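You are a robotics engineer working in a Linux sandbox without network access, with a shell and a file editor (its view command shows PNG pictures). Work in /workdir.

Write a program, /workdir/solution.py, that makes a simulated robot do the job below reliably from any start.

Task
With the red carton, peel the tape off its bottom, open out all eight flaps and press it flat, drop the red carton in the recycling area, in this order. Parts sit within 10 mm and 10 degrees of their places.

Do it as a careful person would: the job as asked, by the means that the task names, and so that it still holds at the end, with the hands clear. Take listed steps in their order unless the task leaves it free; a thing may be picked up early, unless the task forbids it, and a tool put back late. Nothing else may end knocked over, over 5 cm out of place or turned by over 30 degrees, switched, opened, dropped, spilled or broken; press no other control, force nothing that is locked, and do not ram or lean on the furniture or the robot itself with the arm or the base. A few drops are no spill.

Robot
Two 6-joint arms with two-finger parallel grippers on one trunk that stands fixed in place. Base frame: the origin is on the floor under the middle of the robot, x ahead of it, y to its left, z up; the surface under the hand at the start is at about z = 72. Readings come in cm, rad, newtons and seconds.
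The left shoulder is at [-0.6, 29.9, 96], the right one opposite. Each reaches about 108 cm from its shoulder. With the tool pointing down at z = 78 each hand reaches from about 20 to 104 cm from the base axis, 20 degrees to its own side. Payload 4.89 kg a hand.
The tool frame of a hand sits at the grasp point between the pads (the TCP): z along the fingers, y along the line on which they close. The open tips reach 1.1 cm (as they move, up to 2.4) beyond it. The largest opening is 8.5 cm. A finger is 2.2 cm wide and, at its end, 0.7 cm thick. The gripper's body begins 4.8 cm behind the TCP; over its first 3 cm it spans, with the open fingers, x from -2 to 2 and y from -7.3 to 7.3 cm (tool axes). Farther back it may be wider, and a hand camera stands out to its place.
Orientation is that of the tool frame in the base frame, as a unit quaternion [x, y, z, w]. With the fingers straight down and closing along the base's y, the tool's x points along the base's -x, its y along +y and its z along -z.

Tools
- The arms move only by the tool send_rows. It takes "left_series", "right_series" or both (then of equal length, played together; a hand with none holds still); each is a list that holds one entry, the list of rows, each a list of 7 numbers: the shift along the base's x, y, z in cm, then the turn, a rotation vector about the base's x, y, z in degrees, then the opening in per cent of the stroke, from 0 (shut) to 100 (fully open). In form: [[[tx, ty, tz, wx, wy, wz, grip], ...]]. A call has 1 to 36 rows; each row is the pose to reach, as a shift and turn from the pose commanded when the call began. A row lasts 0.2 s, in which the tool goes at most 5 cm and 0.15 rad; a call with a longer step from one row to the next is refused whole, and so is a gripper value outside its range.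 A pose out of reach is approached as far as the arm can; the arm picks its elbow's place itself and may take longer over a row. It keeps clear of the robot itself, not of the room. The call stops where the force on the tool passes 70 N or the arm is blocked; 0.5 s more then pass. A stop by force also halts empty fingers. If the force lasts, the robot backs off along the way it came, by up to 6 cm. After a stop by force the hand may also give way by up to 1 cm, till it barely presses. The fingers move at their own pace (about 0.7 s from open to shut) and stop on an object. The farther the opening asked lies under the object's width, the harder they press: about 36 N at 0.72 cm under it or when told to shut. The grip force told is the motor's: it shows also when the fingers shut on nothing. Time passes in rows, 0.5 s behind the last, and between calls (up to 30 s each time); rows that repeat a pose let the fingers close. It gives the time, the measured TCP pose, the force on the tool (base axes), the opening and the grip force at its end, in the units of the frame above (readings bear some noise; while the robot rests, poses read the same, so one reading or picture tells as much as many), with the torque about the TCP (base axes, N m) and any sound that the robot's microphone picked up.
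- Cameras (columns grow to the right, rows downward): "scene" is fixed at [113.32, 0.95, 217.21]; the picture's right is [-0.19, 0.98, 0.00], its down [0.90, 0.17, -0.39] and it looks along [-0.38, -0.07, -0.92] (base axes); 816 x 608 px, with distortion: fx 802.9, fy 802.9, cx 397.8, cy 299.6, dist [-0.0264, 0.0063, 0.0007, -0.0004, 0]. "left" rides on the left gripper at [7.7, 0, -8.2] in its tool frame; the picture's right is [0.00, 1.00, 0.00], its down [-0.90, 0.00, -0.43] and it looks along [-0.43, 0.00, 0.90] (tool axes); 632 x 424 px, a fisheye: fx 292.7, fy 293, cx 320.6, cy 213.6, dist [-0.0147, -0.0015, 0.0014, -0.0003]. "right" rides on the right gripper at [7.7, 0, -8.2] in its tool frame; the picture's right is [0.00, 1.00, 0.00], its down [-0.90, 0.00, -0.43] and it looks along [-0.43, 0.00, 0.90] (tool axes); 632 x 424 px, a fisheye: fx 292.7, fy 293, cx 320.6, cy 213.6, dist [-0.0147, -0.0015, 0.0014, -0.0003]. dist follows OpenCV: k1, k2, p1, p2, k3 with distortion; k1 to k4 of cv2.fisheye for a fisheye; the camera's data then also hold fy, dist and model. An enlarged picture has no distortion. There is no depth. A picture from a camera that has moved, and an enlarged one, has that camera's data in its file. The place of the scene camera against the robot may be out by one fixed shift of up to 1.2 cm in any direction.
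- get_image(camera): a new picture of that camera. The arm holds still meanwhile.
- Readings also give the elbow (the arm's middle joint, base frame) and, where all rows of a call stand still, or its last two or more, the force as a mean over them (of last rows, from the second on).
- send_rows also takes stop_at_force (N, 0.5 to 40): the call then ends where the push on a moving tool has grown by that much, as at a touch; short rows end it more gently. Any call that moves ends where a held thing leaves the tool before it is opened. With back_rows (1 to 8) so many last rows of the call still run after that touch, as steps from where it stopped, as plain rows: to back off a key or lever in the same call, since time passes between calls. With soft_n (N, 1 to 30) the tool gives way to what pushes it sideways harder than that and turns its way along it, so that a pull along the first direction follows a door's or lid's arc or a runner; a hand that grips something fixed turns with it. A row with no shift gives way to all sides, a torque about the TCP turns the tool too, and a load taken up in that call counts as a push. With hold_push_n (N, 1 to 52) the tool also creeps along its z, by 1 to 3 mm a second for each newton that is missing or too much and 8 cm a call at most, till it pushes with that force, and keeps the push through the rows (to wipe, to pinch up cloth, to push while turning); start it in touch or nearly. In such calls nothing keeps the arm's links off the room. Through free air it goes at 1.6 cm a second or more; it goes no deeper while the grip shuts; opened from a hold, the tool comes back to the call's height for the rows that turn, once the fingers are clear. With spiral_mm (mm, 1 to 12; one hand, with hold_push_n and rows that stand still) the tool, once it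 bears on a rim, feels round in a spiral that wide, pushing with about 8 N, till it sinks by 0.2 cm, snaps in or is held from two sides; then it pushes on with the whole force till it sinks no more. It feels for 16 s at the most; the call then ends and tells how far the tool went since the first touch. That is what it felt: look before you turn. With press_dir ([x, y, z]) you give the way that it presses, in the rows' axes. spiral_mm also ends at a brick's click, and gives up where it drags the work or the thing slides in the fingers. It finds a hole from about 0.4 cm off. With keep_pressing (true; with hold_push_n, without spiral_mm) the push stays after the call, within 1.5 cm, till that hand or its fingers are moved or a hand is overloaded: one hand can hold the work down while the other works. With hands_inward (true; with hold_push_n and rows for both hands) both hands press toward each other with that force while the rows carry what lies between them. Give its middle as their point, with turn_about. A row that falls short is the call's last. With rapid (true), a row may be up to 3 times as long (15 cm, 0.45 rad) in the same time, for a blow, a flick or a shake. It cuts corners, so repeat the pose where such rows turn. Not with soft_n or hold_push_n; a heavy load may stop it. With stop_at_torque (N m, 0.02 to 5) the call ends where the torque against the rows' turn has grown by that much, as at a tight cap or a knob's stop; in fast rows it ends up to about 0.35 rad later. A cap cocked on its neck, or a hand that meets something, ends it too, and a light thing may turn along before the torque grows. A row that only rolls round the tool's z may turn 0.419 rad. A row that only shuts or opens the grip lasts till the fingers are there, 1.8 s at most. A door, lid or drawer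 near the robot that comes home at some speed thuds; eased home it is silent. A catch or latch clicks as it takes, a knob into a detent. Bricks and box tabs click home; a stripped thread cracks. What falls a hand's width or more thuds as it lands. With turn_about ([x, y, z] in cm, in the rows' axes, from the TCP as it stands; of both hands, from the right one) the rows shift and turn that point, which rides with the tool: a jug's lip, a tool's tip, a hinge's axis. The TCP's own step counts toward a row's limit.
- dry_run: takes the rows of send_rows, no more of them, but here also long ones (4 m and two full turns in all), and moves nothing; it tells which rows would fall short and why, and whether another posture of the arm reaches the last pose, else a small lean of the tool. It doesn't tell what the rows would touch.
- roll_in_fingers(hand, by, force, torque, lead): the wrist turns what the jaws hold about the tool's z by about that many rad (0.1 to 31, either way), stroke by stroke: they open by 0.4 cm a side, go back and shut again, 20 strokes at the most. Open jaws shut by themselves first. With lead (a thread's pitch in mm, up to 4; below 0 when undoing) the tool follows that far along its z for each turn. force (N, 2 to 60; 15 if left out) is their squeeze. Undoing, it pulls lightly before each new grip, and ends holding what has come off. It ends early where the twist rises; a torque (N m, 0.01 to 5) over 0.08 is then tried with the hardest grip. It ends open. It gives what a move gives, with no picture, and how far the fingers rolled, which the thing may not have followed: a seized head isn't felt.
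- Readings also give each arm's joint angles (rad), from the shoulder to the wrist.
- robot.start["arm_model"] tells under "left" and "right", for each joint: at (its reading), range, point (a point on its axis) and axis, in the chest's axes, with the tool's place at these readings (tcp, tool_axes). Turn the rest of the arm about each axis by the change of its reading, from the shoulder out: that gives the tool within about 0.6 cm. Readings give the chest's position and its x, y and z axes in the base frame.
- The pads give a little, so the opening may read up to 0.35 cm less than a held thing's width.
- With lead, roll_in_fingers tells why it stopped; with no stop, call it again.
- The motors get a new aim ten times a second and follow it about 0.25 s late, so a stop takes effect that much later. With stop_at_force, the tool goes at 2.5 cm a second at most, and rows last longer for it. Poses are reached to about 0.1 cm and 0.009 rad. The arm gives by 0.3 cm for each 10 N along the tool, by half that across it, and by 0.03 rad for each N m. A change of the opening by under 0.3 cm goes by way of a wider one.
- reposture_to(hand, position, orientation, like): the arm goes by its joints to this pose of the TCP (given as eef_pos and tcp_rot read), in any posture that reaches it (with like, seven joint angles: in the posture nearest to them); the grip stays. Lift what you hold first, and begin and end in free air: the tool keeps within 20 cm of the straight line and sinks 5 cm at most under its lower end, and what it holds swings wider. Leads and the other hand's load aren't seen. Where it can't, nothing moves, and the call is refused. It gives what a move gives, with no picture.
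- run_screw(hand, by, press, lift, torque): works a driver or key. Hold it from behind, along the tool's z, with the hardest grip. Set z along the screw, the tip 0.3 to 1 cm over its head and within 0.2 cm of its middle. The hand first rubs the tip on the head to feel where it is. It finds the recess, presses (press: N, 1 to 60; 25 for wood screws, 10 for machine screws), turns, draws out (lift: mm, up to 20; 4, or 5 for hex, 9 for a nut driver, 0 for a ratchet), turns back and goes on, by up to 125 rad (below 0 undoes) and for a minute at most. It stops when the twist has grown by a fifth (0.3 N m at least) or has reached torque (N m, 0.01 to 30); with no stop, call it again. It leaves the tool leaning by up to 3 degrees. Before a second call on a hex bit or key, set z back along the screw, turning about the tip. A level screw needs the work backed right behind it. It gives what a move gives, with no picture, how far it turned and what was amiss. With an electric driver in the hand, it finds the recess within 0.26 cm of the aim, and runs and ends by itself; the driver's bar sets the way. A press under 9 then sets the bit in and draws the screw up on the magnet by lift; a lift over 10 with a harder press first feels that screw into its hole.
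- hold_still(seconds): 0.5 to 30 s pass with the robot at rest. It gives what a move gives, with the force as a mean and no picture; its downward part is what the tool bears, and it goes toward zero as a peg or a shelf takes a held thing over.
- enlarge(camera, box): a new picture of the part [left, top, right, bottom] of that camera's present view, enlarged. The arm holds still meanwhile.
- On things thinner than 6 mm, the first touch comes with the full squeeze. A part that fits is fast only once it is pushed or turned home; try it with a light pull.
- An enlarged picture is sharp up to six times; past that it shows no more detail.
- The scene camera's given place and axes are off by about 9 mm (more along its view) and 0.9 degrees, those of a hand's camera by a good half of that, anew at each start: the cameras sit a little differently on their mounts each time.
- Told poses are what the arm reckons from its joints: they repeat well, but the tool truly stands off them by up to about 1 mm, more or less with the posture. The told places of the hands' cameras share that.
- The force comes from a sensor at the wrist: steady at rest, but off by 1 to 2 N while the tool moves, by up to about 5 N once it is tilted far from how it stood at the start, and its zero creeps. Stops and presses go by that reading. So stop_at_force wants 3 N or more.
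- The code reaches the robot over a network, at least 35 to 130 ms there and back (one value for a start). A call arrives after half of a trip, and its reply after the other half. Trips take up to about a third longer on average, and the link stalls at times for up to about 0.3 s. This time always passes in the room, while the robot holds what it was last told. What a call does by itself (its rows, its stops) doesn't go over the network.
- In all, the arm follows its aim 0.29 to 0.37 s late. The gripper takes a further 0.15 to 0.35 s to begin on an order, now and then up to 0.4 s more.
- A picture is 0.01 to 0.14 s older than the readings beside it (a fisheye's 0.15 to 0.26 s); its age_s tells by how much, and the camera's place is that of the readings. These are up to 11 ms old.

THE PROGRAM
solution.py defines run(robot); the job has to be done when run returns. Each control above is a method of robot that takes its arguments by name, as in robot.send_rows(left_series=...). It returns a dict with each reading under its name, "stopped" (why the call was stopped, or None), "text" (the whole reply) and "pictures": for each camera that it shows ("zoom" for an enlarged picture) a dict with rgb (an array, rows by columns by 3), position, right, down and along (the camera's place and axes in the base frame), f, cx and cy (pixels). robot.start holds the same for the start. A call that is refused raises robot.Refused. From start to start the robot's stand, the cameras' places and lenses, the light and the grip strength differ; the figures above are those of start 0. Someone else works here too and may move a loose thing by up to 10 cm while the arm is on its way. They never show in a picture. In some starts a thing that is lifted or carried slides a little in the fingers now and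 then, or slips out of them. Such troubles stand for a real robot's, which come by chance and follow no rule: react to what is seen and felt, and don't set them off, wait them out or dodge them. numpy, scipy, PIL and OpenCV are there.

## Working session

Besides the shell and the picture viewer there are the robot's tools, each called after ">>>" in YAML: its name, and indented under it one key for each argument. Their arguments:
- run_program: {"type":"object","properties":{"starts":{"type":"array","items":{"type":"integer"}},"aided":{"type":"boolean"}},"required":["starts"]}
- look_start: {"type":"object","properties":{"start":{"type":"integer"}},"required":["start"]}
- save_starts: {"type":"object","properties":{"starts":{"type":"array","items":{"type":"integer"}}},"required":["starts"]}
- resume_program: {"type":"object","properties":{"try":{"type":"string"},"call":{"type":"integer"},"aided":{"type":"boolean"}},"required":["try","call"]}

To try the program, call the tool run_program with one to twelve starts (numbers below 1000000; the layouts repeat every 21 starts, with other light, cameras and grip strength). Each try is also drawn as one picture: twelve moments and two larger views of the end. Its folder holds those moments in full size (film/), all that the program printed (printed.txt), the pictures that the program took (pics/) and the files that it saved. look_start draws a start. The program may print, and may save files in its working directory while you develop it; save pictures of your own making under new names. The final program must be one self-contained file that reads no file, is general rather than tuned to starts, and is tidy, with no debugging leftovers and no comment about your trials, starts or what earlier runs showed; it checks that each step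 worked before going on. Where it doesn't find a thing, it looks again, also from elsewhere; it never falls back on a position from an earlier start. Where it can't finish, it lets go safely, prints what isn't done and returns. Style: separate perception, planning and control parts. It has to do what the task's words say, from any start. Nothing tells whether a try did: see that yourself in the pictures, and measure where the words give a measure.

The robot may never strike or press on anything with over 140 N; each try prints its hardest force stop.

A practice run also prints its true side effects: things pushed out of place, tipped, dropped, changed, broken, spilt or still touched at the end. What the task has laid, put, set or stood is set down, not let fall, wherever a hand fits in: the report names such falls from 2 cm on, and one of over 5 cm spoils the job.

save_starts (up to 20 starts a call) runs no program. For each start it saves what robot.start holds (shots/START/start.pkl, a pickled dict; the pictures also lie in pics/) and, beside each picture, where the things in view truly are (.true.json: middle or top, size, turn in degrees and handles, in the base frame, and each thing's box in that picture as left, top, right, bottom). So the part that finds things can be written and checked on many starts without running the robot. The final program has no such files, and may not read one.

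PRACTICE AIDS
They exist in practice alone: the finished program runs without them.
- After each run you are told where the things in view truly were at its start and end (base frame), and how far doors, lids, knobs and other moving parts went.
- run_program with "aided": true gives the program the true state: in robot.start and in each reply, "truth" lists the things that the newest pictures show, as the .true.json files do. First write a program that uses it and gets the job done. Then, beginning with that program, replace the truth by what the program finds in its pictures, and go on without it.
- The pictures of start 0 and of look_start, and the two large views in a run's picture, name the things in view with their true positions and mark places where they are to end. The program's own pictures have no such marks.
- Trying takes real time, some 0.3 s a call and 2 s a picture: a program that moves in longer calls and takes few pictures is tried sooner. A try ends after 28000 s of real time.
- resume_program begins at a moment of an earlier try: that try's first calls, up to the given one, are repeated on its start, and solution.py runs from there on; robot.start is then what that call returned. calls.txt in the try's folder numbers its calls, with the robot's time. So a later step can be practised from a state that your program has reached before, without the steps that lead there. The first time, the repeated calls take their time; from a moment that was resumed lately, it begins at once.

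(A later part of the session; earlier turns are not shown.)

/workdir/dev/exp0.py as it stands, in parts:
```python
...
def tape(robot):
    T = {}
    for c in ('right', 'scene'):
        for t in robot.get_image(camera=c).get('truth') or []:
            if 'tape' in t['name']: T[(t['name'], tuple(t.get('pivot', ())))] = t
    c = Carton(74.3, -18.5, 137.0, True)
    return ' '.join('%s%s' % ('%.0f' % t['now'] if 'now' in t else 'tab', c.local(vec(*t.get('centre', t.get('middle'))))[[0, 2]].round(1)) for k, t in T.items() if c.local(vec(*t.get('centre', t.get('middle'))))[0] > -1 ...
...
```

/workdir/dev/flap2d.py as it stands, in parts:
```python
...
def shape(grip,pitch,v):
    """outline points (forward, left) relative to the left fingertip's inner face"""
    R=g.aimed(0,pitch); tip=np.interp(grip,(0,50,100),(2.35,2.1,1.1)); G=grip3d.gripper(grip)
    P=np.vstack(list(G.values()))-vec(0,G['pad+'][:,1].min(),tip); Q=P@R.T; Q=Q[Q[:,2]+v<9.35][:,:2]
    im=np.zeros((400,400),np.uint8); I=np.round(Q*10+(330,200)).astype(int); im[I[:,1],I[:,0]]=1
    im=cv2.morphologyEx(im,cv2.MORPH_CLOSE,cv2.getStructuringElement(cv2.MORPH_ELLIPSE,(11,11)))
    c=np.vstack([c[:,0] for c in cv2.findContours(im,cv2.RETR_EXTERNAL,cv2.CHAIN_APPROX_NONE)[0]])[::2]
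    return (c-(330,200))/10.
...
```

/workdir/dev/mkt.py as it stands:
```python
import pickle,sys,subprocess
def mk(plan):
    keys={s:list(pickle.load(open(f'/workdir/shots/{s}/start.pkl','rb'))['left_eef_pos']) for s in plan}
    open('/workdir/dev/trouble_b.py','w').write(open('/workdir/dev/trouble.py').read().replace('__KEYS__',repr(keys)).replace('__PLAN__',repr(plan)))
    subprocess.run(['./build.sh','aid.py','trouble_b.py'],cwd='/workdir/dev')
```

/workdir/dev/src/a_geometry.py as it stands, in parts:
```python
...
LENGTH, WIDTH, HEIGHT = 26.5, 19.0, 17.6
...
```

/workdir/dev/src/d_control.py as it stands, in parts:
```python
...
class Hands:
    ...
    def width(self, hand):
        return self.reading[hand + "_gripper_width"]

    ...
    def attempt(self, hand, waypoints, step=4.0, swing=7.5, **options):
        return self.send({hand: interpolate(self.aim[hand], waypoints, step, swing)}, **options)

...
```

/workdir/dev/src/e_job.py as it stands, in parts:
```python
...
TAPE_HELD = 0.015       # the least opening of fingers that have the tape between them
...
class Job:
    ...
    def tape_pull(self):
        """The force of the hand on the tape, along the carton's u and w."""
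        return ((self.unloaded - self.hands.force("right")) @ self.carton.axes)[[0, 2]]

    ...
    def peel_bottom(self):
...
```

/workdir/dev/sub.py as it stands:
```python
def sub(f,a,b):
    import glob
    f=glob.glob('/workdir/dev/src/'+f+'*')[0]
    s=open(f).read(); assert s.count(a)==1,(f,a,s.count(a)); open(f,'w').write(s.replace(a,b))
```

View /workdir/runs/052_start32/film.png

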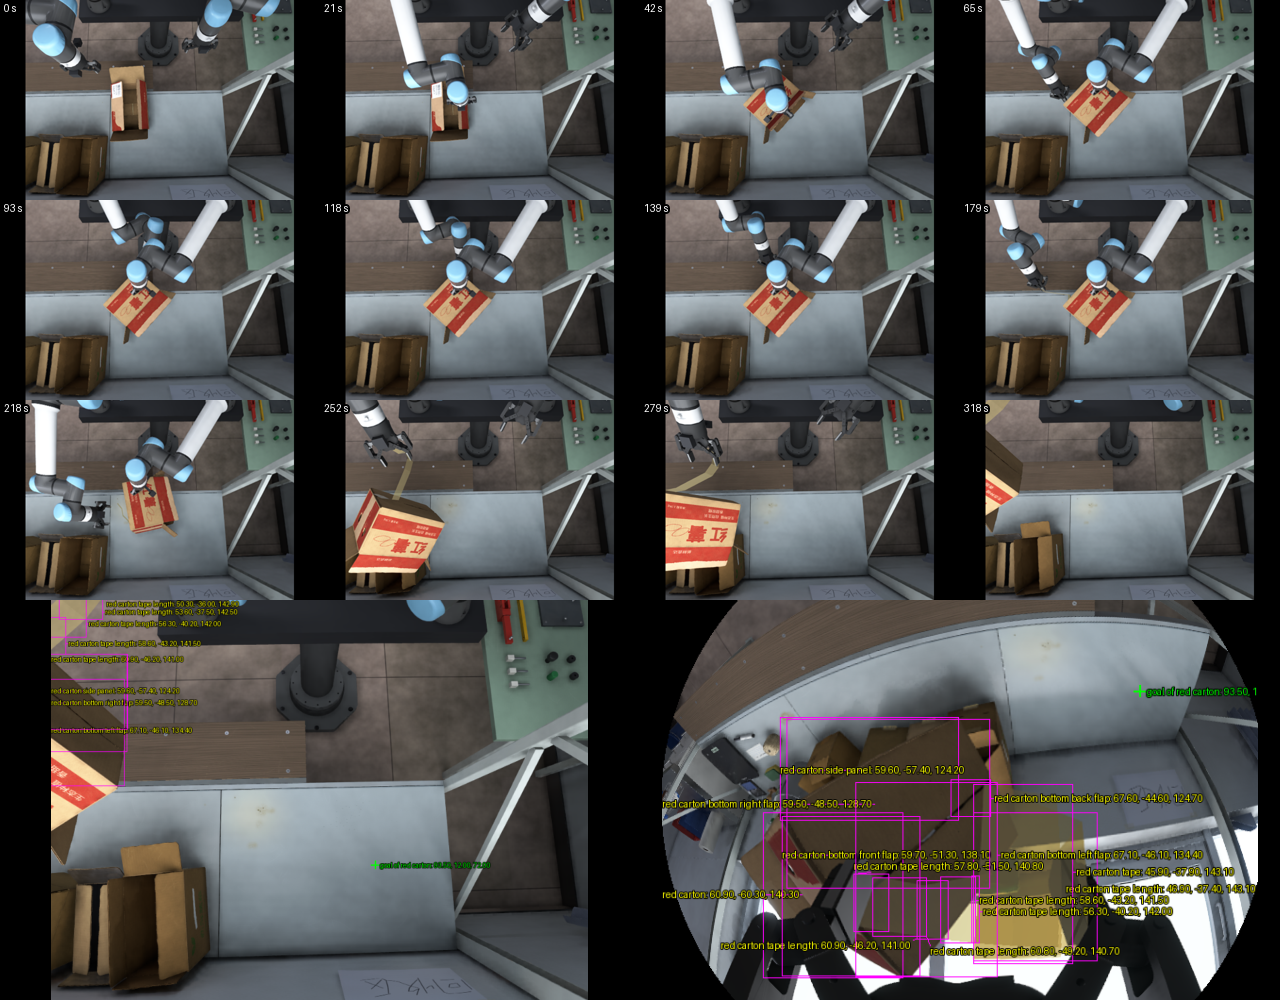

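```bash
cd /workdir/runs/052_start32; ls film pics | head -80; cd /workdir/dev; for r in ../runs/05[01]*; do if grep -q "TROUBLE ('tape'" $r/log.txt 2>/dev/null; then echo == $r; grep -A22 "TROUBLE ('tape'" $r/log.txt | cut -c1-150; fi; done
```

```text
film:
00_0s.png
01_21s.png
02_42s.png
03_65s.png
04_93s.png
05_118s.png
06_139s.png
07_179s.png
08_218s.png
09_252s.png
10_279s.png
11_318s.png

pics:
000_left.json
000_left.png
000_right.json
000_right.png
000_scene.json
000_scene.png
002_left.json
002_left.png
004_right.json
004_right.png
005_left.json
005_left.png
006_scene.json
006_scene.png
008_left.json
008_left.png
009_right.json
009_right.png
012_left.json
012_left.png
013_right.json
013_right.png
016_left.json
016_left.png
017_scene.json
017_scene.png
028_scene.json
028_scene.png
029_right.json
029_right.png
031_left.json
031_left.png
032_right.json
032_right.png
035_left.json
035_left.png
036_right.json
036_right.png
056_left.json
056_left.png
057_scene.json
057_scene.png
058_right.json
058_right.png
064_left.json
064_left.png
098_left.json
098_left.png
110_left.json
110_left.png
117_left.json
117_left.png
124_left.json
124_left.png
135_left.json
135_left.png
136_right.json
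136_right.png
137_right.json
137_right.png
139_left.json
139_left.png
140_scene.json
140_scene.png
142_left.json
== ../runs/050_start3
## TROUBLE ('tape', 'peel_bottom', 3)
77 t140 peel_tape/peel_bottom/pull_tape r[ 47.74 -33.    82.12] F[-0.4  0.  -0.5] w1.00 g0   
78 t142 peel_tape/peel_bottom/pull_tape r[ 47.77 -32.95  82.2 ] F[-0.7 -0.2  0.1] w0.00 g28   
79 t146 peel_tape/peel_bottom/retake_tape r[ 53.36 -24.09  88.16] F[-0.5  1.2 -1.1] w8.47 g0   
80 t150 peel_tape/peel_bottom/retake_tape/feel r[ 53.38 -24.09  82.18] F[-0.4  0.7 -0.7] w8.47 g0   
81 t153 peel_tape/peel_bottom/retake_tape/clamp r[ 52.95 -23.87  82.09] F[-12.7   4.5  -1.1] w0.07 g27   
82 t155 peel_tape/peel_bottom/pull_tape r[ 53.77 -27.05  82.21] F[10.3 14.6 -0.1] w0.07 g27   
83 t158 peel_tape/peel_bottom/pull_tape r[ 54.86 -32.02  82.23] F[ 5.3 14.7 -0.5] w0.07 g26   
84 t161 peel_tape/peel_bottom/pull_tape r[ 55.91 -36.81  82.18] F[ 5.4 15.   0.2] w0.07 g27   
85 t163 peel_tape/peel_bottom/pull_tape r[ 56.94 -41.63  82.17] F[ 5.9 15.5 -0.7] w0.07 g27   
86 t166 peel_tape/peel_bottom/pull_tape r[ 57.9  -46.79  82.19] F[ 2.2  7.8 -0.6] w0.04 g27   
87 t169 peel_tape/peel_bottom/pull_tape r[ 59.09 -51.35  82.13] F[ 5.8 13.2 -0.3] w0.07 g27   
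88 t172 peel_tape/peel_bottom/pull_tape r[ 59.94 -56.64  82.16] F[-0.3  0.3  0.1] w0.04 g26   
89 t174 peel_tape/peel_bottom/pull_tape r[ 61.04 -61.47  82.15] F[-0.7  0.4 -1. ] w0.04 g26   
90 t178 peel_tape/peel_bottom/put_tape_aside r[ 48.68 -92.08  75.88] F[-0.1 -0.1 -0.7] w0.04 g27   
91 t180 peel_tape/peel_bottom/put_tape_aside r[ 48.71 -92.08  74.79] F[-1.2 -0.1  1.4] w0.04 g27 STOP stopped in row 8 (right hand): the force on the 
92 t181 peel_tape/peel_bottom/put_tape_aside r[ 48.73 -92.08  74.74] F[-0.5 -0.5 -0.6] w3.79 g0   
93 t183 peel_tape/peel_bottom/put_tape_aside r[ 48.67 -92.09  86.75] F[-0.5  0.2 -0.9] w3.79 g0   
## after put_tape_aside model (68.40,-18.22,136.7)L sh0 true (68.96,-18.44,143.6)L sh-0 tilt0 z72.0 Tr43 Tb-28 Tl14 Br84 Bb96 Bl84 tape [57.1, -78.3, 
96 t189 open_bottom/travel r[ 54.37 -36.33  91.89] F[-1.3  0.1 -1.3] w8.52 g0   
## follow 0.33s like 0.999 (68.40,-18.22,136.7)L sh0 -> (69.06,-18.28,143.5)L sh0 true (68.80,-18.40,143.6)L sh-0
98 t191 open_bottom/is_open r[ 57.38 -37.91  91.82] F[-0.1  0.1 -1.1] w8.52 g0   
## see07 flap bottom left -0.78 (68.90,-18.40,143.6)L sh-0 Tf-52 Tr43 Tb-28 Tl15 Bf94 Br84 Bb95 Bl84
== ../runs/050_start4
## TROUBLE ('tape', 'peel_bottom', 7)
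81 t144 peel_tape/peel_bottom/pull_tape r[ 51.53 -43.04  82.11] F[ 0.8  0.5 -0.1] w1.01 g0   
82 t146 peel_tape/peel_bottom/pull_tape r[ 51.57 -43.1   82.09] F[0.9 0.7 0. ] w0.00 g22   
83 t150 peel_tape/peel_bottom/retake_tape r[ 60.82 -22.59  88.14] F[-0.2 -0.2  0.1] w8.52 g0   
84 t155 peel_tape/peel_bottom/retake_tape/feel r[ 60.8  -22.61  82.15] F[0.1 0.5 0.5] w8.52 g0   
85 t158 peel_tape/peel_bottom/retake_tape/clamp r[ 60.53 -22.51  82.08] F[-9.7  0.7  1.5] w0.84 g27   
86 t160 peel_tape/peel_bottom/pull_tape r[ 60.9  -25.7   82.17] F[ 1.  10.6  1.3] w0.36 g23   
87 t162 peel_tape/peel_bottom/pull_tape r[ 61.83 -30.54  82.12] F[-2.9 10.4  1.3] w0.60 g26   
88 t165 peel_tape/peel_bottom/pull_tape r[ 62.99 -35.72  82.06] F[ 0.1  0.7 -0.1] w0.05 g19   
89 t168 peel_tape/peel_bottom/pull_tape r[ 63.99 -40.55  82.11] F[0.3 0.6 0.3] w0.05 g18   
90 t171 peel_tape/peel_bottom/put_tape_aside r[ 43.87 -92.05  75.87] F[0.4 0.5 0.6] w0.05 g19   
91 t174 peel_tape/peel_bottom/put_tape_aside r[ 43.93 -92.03  74.69] F[0.9 0.9 2.1] w0.05 g19 STOP stopped in row 8 (right hand): the force on the too
92 t175 peel_tape/peel_bottom/put_tape_aside r[ 43.91 -92.08  74.67] F[0.3 0.6 0.2] w3.79 g0   
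93 t176 peel_tape/peel_bottom/put_tape_aside r[ 43.92 -92.05  86.73] F[0.8 0.7 0. ] w3.79 g0   
## after put_tape_aside model (66.84,-8.40,136.7)L sh0 true (67.22,-8.50,139.5)L sh0 tilt0 z72.0 Tb-29 Tl7 Bb95 Bl85 tape [53.8, -87.8, 74.4] 164.1
96 t183 open_bottom/travel r[ 52.84 -26.53  91.79] F[0.2 0.3 0.4] w8.52 g0   
## follow 0.29s like 0.999 (66.84,-8.40,136.7)L sh0 -> (67.28,-8.34,139.1)L sh0 true (67.15,-8.46,139.5)L sh0
98 t184 open_bottom/is_open r[ 54.03 -27.1   91.78] F[0.  0.9 0.4] w8.52 g0   
## see07 flap bottom left -0.88 (67.14,-8.45,139.5)L sh0 Tf-54 Tr47 Tb-29 Tl9 Bf96 Br85 Bb95 Bl85
100 t188 open_bottom/open_flap r[46.15 -9.6  82.44] F[1.1 1.3 0.4] w8.52 g0   
101 t192 open_bottom/open_flap r[ 49.01 -12.57  83.  ] F[ 0.8  2.1 -0.1] w8.52 g0   
102 t198 open_bottom/open_flap r[ 54.01 -27.05 101.78] F[0.1 0.6 0.6] w8.52 g0   
## follow 0.12s like 0.999 (67.28,-8.34,139.1)L sh0 -> (67.28,-8.34,139.1)L sh0 true (67.15,-8.46,139.5)L sh0
== ../runs/050_start5
## TROUBLE ('tape', 'peel_corner', 13)
65 t122 peel_tape/peel_corner/pull_tape r[ 49.38 -11.51  81.99] F[ 1.9 -0.5 -1.2] w0.99 g0   
66 t125 peel_tape/peel_corner/pull_tape r[ 49.41 -11.48  82.06] F[ 2.3 -0.6 -1.4] w0.00 g18   
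## follow 0.14s like 0.999 (74.36,-18.08,137.0)L sh0 -> (74.36,-18.08,137.0)L sh0 true (74.20,-18.10,137.0)L sh-0
68 t127 peel_tape/peel_corner/retake_tape r[ 51.3  -12.38  82.06] F[ 2.1 -0.6 -0.9] w4.29 g0   
69 t130 peel_tape/peel_corner/retake_tape/feel r[ 54.72 -11.68  82.05] F[ 0.7  0.  -1.8] w4.29 g0   
70 t133 peel_tape/peel_corner/retake_tape/clamp r[ 54.54 -12.    81.98] F[ -4.3 -10.   -1.1] w0.64 g22   
71 t134 peel_tape/peel_corner/pull_tape r[ 54.55 -11.99  81.99] F[-4.  -9.6 -0.7] w0.64 g22   
72 t135 peel_tape/peel_corner/pull_tape r[ 54.01 -12.01  82.01] F[ 0.5  1.5 -1.2] w0.03 g15   
73 t137 peel_tape/peel_corner/pull_tape r[ 53.49 -12.48  81.99] F[ 7.5  4.  -0.7] w0.03 g14   
74 t138 peel_tape/peel_corner/pull_tape r[ 52.95 -12.92  82.  ] F[ 8.4  5.6 -1. ] w0.03 g14   
75 t140 peel_tape/peel_corner/pull_tape r[ 52.48 -13.47  82.01] F[ 9.7  4.3 -1.4] w0.03 g14   
76 t141 peel_tape/peel_corner/pull_tape r[ 52.03 -14.24  82.01] F[ 7.7  4.7 -1.4] w0.03 g14   
77 t142 peel_tape/peel_corner/pull_tape r[ 51.71 -15.06  82.03] F[ 5.   4.7 -1.6] w0.03 g14   
78 t144 peel_tape/peel_corner/pull_tape r[ 51.64 -15.88  82.05] F[ 4.   4.1 -1.1] w0.03 g13   
79 t145 peel_tape/peel_corner/pull_tape r[ 51.69 -16.77  82.03] F[ 4.   2.  -1.4] w0.03 g14   
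80 t146 peel_tape/peel_corner/pull_tape r[ 51.86 -17.53  82.02] F[ 3.8  1.1 -0.7] w0.03 g14   
81 t148 peel_tape/peel_corner/pull_tape r[ 52.18 -18.25  82.04] F[3.6 1.1 1. ] w0.03 g14   
82 t149 peel_tape/peel_corner/pull_tape r[ 52.64 -18.87  82.04] F[3.1 0.3 1.1] w0.03 g14   
83 t150 peel_tape/peel_corner/pull_tape r[ 53.13 -19.43  82.04] F[ 2.2  1.2 -0.6] w0.03 g14   
84 t152 peel_tape/peel_corner/pull_tape r[ 53.74 -19.94  82.05] F[2.6 1.  0.5] w0.03 g14   
85 t154 peel_tape/peel_bottom/pull_tape r[ 54.5  -24.8   82.07] F[ 3.5 12.8 -0.6] w0.03 g15   
86 t157 peel_tape/peel_bottom/pull_tape r[ 55.76 -29.71  82.02] F[ 4.7 11.5 -0.2] w0.03 g14   
== ../runs/051_start10
## TROUBLE ('tape', 'peel_corner', 16, 'miss')
70 t134 peel_tape/peel_corner/pull_tape r[41.   -6.45 82.13] F[-1.1 -0.2 -0.3] w1.01 g0   
71 t136 peel_tape/peel_corner/pull_tape r[41.01 -6.5  82.05] F[-1.  -0.6 -0.1] w0.00 g35   
## follow 0.20s like 0.999 (67.60,-9.83,137.0)L sh0 -> (67.60,-9.87,136.9)L sh0 true (67.40,-9.90,137.0)L sh-0
73 t138 peel_tape/peel_corner/retake_tape r[42.52 -5.28 82.11] F[-1.2 -0.8  0. ] w4.30 g0   
74 t141 peel_tape/peel_corner/retake_tape/feel r[45.99 -4.59 82.07] F[-1.  -0.6 -0.3] w4.30 g0   
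## TROUBLE miss
75 t143 peel_tape/peel_corner/retake_tape r[46.03 -4.6  89.08] F[-1.5 -0.1 -0.5] w4.30 g0   
76 t146 peel_tape/peel_corner/retake_tape/clamp r[45.99 -4.58 89.05] F[-0.9 -0.5 -0.3] w0.00 g34   
## follow 0.16s like 0.999 (67.60,-9.87,136.9)L sh0 -> (67.60,-9.87,136.9)L sh0 true (67.40,-9.90,137.0)L sh-0
78 t149 peel_tape/peel_corner/retake_tape r[44.59 -4.1  82.09] F[-0.9 -0.6 -0.4] w4.27 g0   
79 t151 peel_tape/peel_corner/retake_tape/feel r[45.97 -3.9  82.09] F[-0.9 -3.2 -1. ] w4.30 g1 STOP stopped in row 7 (right hand): the force on the to
80 t153 peel_tape/peel_corner/retake_tape/clamp r[46.26 -4.2  82.03] F[  6.5 -15.5   0.3] w0.03 g34   
81 t155 peel_tape/peel_corner/pull_tape r[47.59 -3.23 82.04] F[-11.9  -2.2  -0.4] w0.03 g35   
82 t157 peel_tape/peel_corner/pull_tape r[47.23 -3.49 82.05] F[ 0.4 -2.9 -0.5] w0.03 g34   
83 t158 peel_tape/peel_corner/pull_tape r[46.79 -3.88 82.03] F[ 8.1 -2.  -0.3] w0.03 g35   
84 t159 peel_tape/peel_corner/pull_tape r[46.18 -4.42 82.04] F[ 9.   2.2 -0.6] w0.03 g34   
85 t161 peel_tape/peel_corner/pull_tape r[45.65 -5.01 82.04] F[ 8.3  3.  -0.2] w0.03 g34   
86 t162 peel_tape/peel_corner/pull_tape r[45.19 -5.75 82.05] F[ 7.3  3.  -0.8] w0.03 g34   
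87 t163 peel_tape/peel_corner/pull_tape r[44.93 -6.51 82.04] F[ 4.4  3.5 -0.5] w0.03 g34   
88 t165 peel_tape/peel_corner/pull_tape r[44.79 -7.37 82.07] F[ 4.4  2.7 -0.2] w0.03 g34   
89 t166 peel_tape/peel_corner/pull_tape r[44.78 -8.17 82.04] F[ 3.2  2.2 -0.9] w0.03 g34   
90 t167 peel_tape/peel_corner/pull_tape r[44.98 -9.05 82.05] F[ 2.6  0.9 -0.7] w0.03 g35   
== ../runs/051_start9
## TROUBLE ('tape', 'peel_bottom', 5, 'miss')
79 t149 peel_tape/peel_bottom/pull_tape r[ 51.36 -44.2   82.13] F[0.1 1.8 0.6] w1.01 g0   
80 t151 peel_tape/peel_bottom/pull_tape r[ 51.42 -44.24  82.09] F[0.1 1.8 0.7] w0.00 g26   
## follow 0.23s like 0.997 (68.64,-19.02,137.3)L sh0 -> (68.68,-19.06,137.5)L sh0 true (68.50,-19.20,137.4)L sh-0
82 t155 peel_tape/peel_bottom/retake_tape r[ 58.35 -29.29  88.1 ] F[-0.2  0.7  2. ] w8.50 g0   
83 t160 peel_tape/peel_bottom/retake_tape/feel r[ 58.38 -29.27  82.11] F[-0.1  0.5  2.2] w8.50 g0   
## TROUBLE miss
84 t162 peel_tape/peel_bottom/retake_tape r[ 58.36 -29.28  89.14] F[0.1 0.6 2.3] w8.50 g0   
85 t165 peel_tape/peel_bottom/retake_tape/clamp r[ 58.29 -29.27  89.1 ] F[0.1 0.3 2.1] w0.00 g27   
## follow 0.22s like 0.998 (68.68,-19.06,137.5)L sh0 -> (68.68,-19.10,137.3)L sh0 true (68.50,-19.20,137.4)L sh-0
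87 t168 peel_tape/peel_bottom/retake_tape r[ 56.05 -27.23  88.12] F[0.3 0.4 2.2] w8.50 g0   
88 t173 peel_tape/peel_bottom/retake_tape/feel r[ 56.07 -27.28  82.09] F[0.2 0.5 2.4] w8.50 g0   
89 t176 peel_tape/peel_bottom/retake_tape/clamp r[ 56.06 -27.28  82.09] F[0.5 0.3 2.3] w0.04 g24   
90 t178 peel_tape/peel_bottom/pull_tape r[ 56.35 -30.32  82.14] F[ 5.5 14.9  0.5] w0.04 g25   
91 t181 peel_tape/peel_bottom/pull_tape r[ 57.42 -35.4   82.12] F[3.7 7.9 0.8] w0.04 g25   
92 t184 peel_tape/peel_bottom/pull_tape r[ 58.52 -39.96  82.14] F[ 3.9 14.3  0.2] w0.04 g25   
93 t186 peel_tape/peel_bottom/pull_tape r[ 59.59 -44.82  82.09] F[ 3.2 14.2  1.1] w0.04 g25   
94 t189 peel_tape/peel_bottom/pull_tape r[ 60.62 -50.04  82.15] F[-0.3  1.9  0.6] w0.04 g25   
95 t192 peel_tape/peel_bottom/pull_tape r[ 61.72 -54.9   82.09] F[-0.2  1.8  0.3] w0.04 g24   
96 t195 peel_tape/peel_bottom/pull_tape r[ 62.81 -59.69  82.15] F[0.4 1.6 0.4] w0.04 g25   
97 t198 peel_tape/peel_bottom/put_tape_aside r[ 48.9  -92.05  75.85] F[0.4 1.2 0.5] w0.04 g25   
98 t200 peel_tape/peel_bottom/put_tape_aside r[ 48.98 -92.06  74.73] F[0.  1.1 2.4] w0.04 g25 STOP stopped in row 8 (right hand): the force on the too
99 t201 peel_tape/peel_bottom/put_tape_aside r[ 48.92 -92.12  74.7 ] F[-0.1  1.5  0.6] w3.78 g0   
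```

```bash
cd /workdir/runs/052_start32; python3 - <<'E'
import cv2,numpy as np,glob
fs=['film/07_179s.png','film/08_218s.png','film/09_252s.png']
a=[cv2.imread(f) for f in fs]; print([x.shape for x in a])
crop=lambda im,x0,y0,x1,y1,s: cv2.resize(im[y0:y1,x0:x1],None,fx=s,fy=s,interpolation=cv2.INTER_CUBIC)
row1=np.hstack([crop(a[0],60,100,360,400,1.6),crop(a[1],60,200,360,500,1.6),crop(a[2],60,80,360,380,1.6)])
r=sorted(glob.glob('pics/*_right.png')); print(r)
b=[cv2.imread(f) for f in ('pics/136_right.png','pics/137_right.png')]
row2=np.hstack(b); row2=cv2.resize(row2,(row1.shape[1],int(row2.shape[0]*row1.shape[1]/row2.shape[1])))
cv2.imwrite('/workdir/v/m.jpg',np.vstack([row1,row2]))
E
```

```text
[(400, 640, 3), (400, 640, 3), (400, 640, 3)]Traceback (most recent call last):
  File "<stdin>", line 5, in <module>
    return _nx.concatenate(arrs, 1, dtype=dtype, casting=casting)
           ~~~~~~~~~~~~~~~^^^^^^^^^^^^^^^^^^^^^^^^^^^^^^^^^^^^^^^
ValueError: all the input array dimensions except for the concatenation axis must match exactly, but along dimension 0, the array at index 0 has size 480 and the array at index 1 has size 320
```

View /workdir/v/m.jpg

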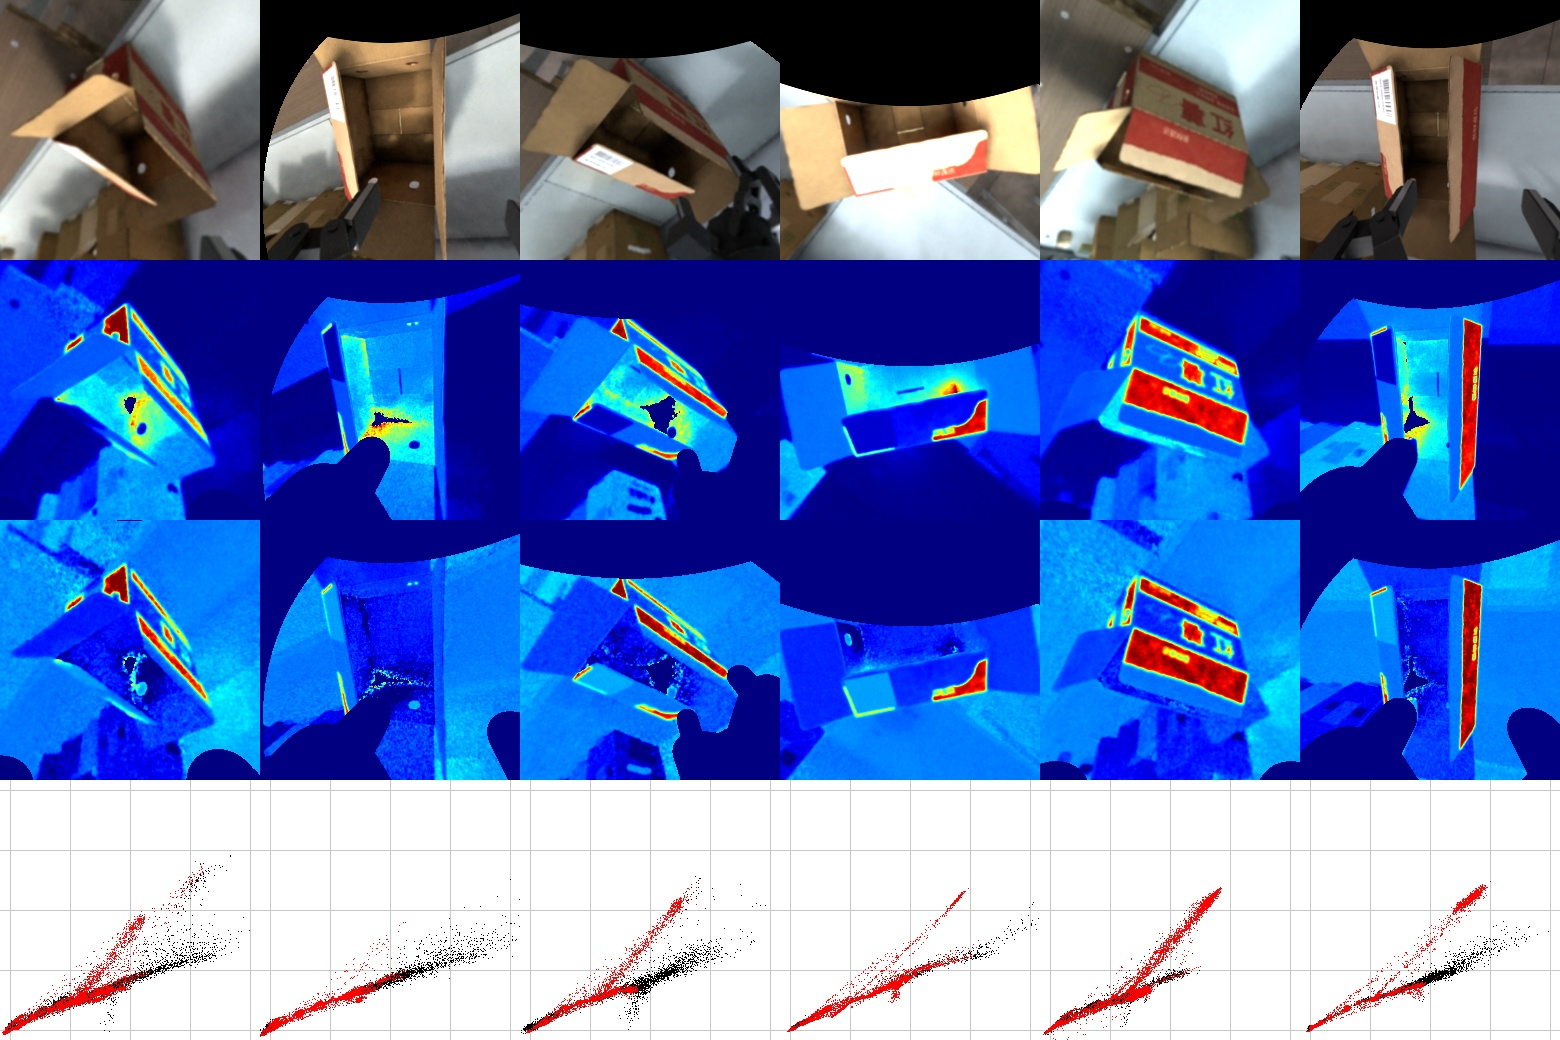

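```bash
cd /workdir/runs/052_start32; python3 - <<'E'
import cv2,numpy as np,glob
fs=['film/07_179s.png','film/08_218s.png','film/09_252s.png']
a=[cv2.imread(f) for f in fs]
crop=lambda im,x0,y0,x1,y1,s: cv2.resize(im[y0:y1,x0:x1],None,fx=s,fy=s,interpolation=cv2.INTER_CUBIC)
row1=np.hstack([crop(a[0],60,60,260,260,2.2),crop(a[1],60,130,260,330,2.2),crop(a[2],80,40,280,240,2.2)])
b=[cv2.imread(f) for f in ('pics/136_right.png','pics/137_right.png')]
row2=np.hstack(b); row2=cv2.resize(row2,(row1.shape[1],int(row2.shape[0]*row1.shape[1]/row2.shape[1])))
cv2.imwrite('/workdir/v/m.jpg',np.vstack([row1,row2]))
E
```

```text
(no output)
```

View /workdir/v/m.jpg

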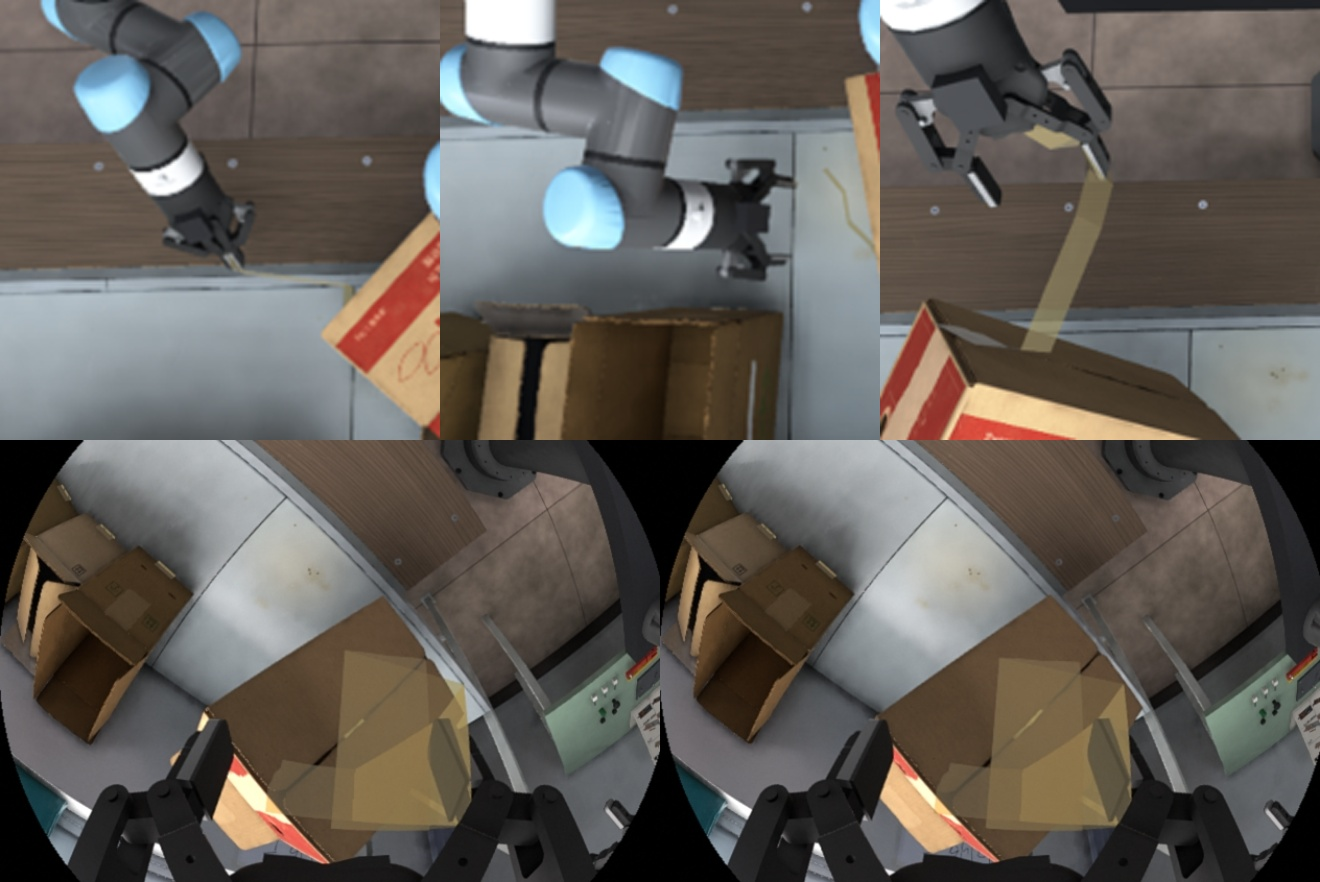

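```bash
cd /workdir/dev; python3 - <<'E'
from sub import sub
sub('e','''TAPE_HELD = 0.015       # the least opening of fingers that have the tape between them
''','''TAPE_HELD = 0.015       # the least opening of fingers that have the tape between them
TAPE_TAUT = 5.0         # the least pull of a tape that is still stuck to the carton
''')
sub('e','''    def pull_tape(self, goal, step):
        """Returns whether the fingers still have the tape."""
        for _ in range(4):
            stop = self.hands.attempt("right", [goal] * 2, step)
            held = self.hands.width("right") > TAPE_HELD
''','''    def tape_taut(self):
        return np.linalg.norm(self.tape_pull()) > TAPE_TAUT

    def pull_tape(self, goal, step):
        """Returns whether the fingers still have the tape, between them or caught on one."""
        for _ in range(4):
            stop = self.hands.attempt("right", [goal] * 2, step)
            held = self.hands.width("right") > TAPE_HELD or self.tape_taut()
''')
sub('e','''                if peeled > LENGTH + 2 and np.linalg.norm(self.tape_pull()) < 5:
                    return self.put_tape_aside()
''','''                if peeled > LENGTH + 2 and not self.tape_taut():
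                    return
''')
sub('e','''        self.peel_bottom()

    def put_tape_aside''','''        self.peel_bottom()
        self.put_tape_aside()

    def put_tape_aside''')
from mkt import mk
mk({32:('tape','peel_bottom',4),
    35:('tape','peel_bottom',2),
    36:('tape','peel_bottom',4),
    37:('tape','peel_bottom',6),
    38:('tape','peel_bottom',8),
    39:('tape','peel_corner',6)})
E
grep -n "def peel_bottom" -A32 src/e_job.py
```

```text
202:    def peel_bottom(self):
203-        peeled, length = 0.0, TAB_ROOT
204-        for _ in range(25):
205-            peeled, length = peeled + 3, length + 3
206-            if self.pull_tape(off_the_bottom(self.carton, peeled, length), 0.6):
207-                if peeled > LENGTH + 2 and not self.tape_taut():
208-                    return
209-                require(peeled < LENGTH + 8, "the tape did not come off")
210-            else:
211-                place = self.retake_tape(retaking_at_bottom, np.clip(peeled - vec(4, 7, 1), 0, LENGTH - 4))
212-                if place is None:
213-                    return require(peeled > LENGTH, "the tape slipped away")
214-                peeled, length = place, RETAKE_LENGTH
215-        raise Setback("the tape keeps slipping from the fingers")
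216-
217-    def peel_tape(self):
218-        self.secure()
219-        self.square_up()
220-        self.pinch_tab()
221-        self.peel_corner()
222-        self.peel_bottom()
223-        self.put_tape_aside()
224-
225-    def put_tape_aside(self):
226-        hands, spot = self.hands, tape_spot(self.table)
227-        tool = hands.aim["right"]
228-        over = tool._replace(position=vec(spot[0], spot[1], tool.position[2]))
229-        hands.attempt("right", [over, over._replace(position=spot + 3.8 * UP)])
230-        hands.attempt("right", [over._replace(position=spot + 2.2 * UP)], 0.2, stop_at_force=3)
231-        hands.set_grip("right", 45)
232-        hands.lift_off("right", 12)
233-
234-    # ---- the flaps
```

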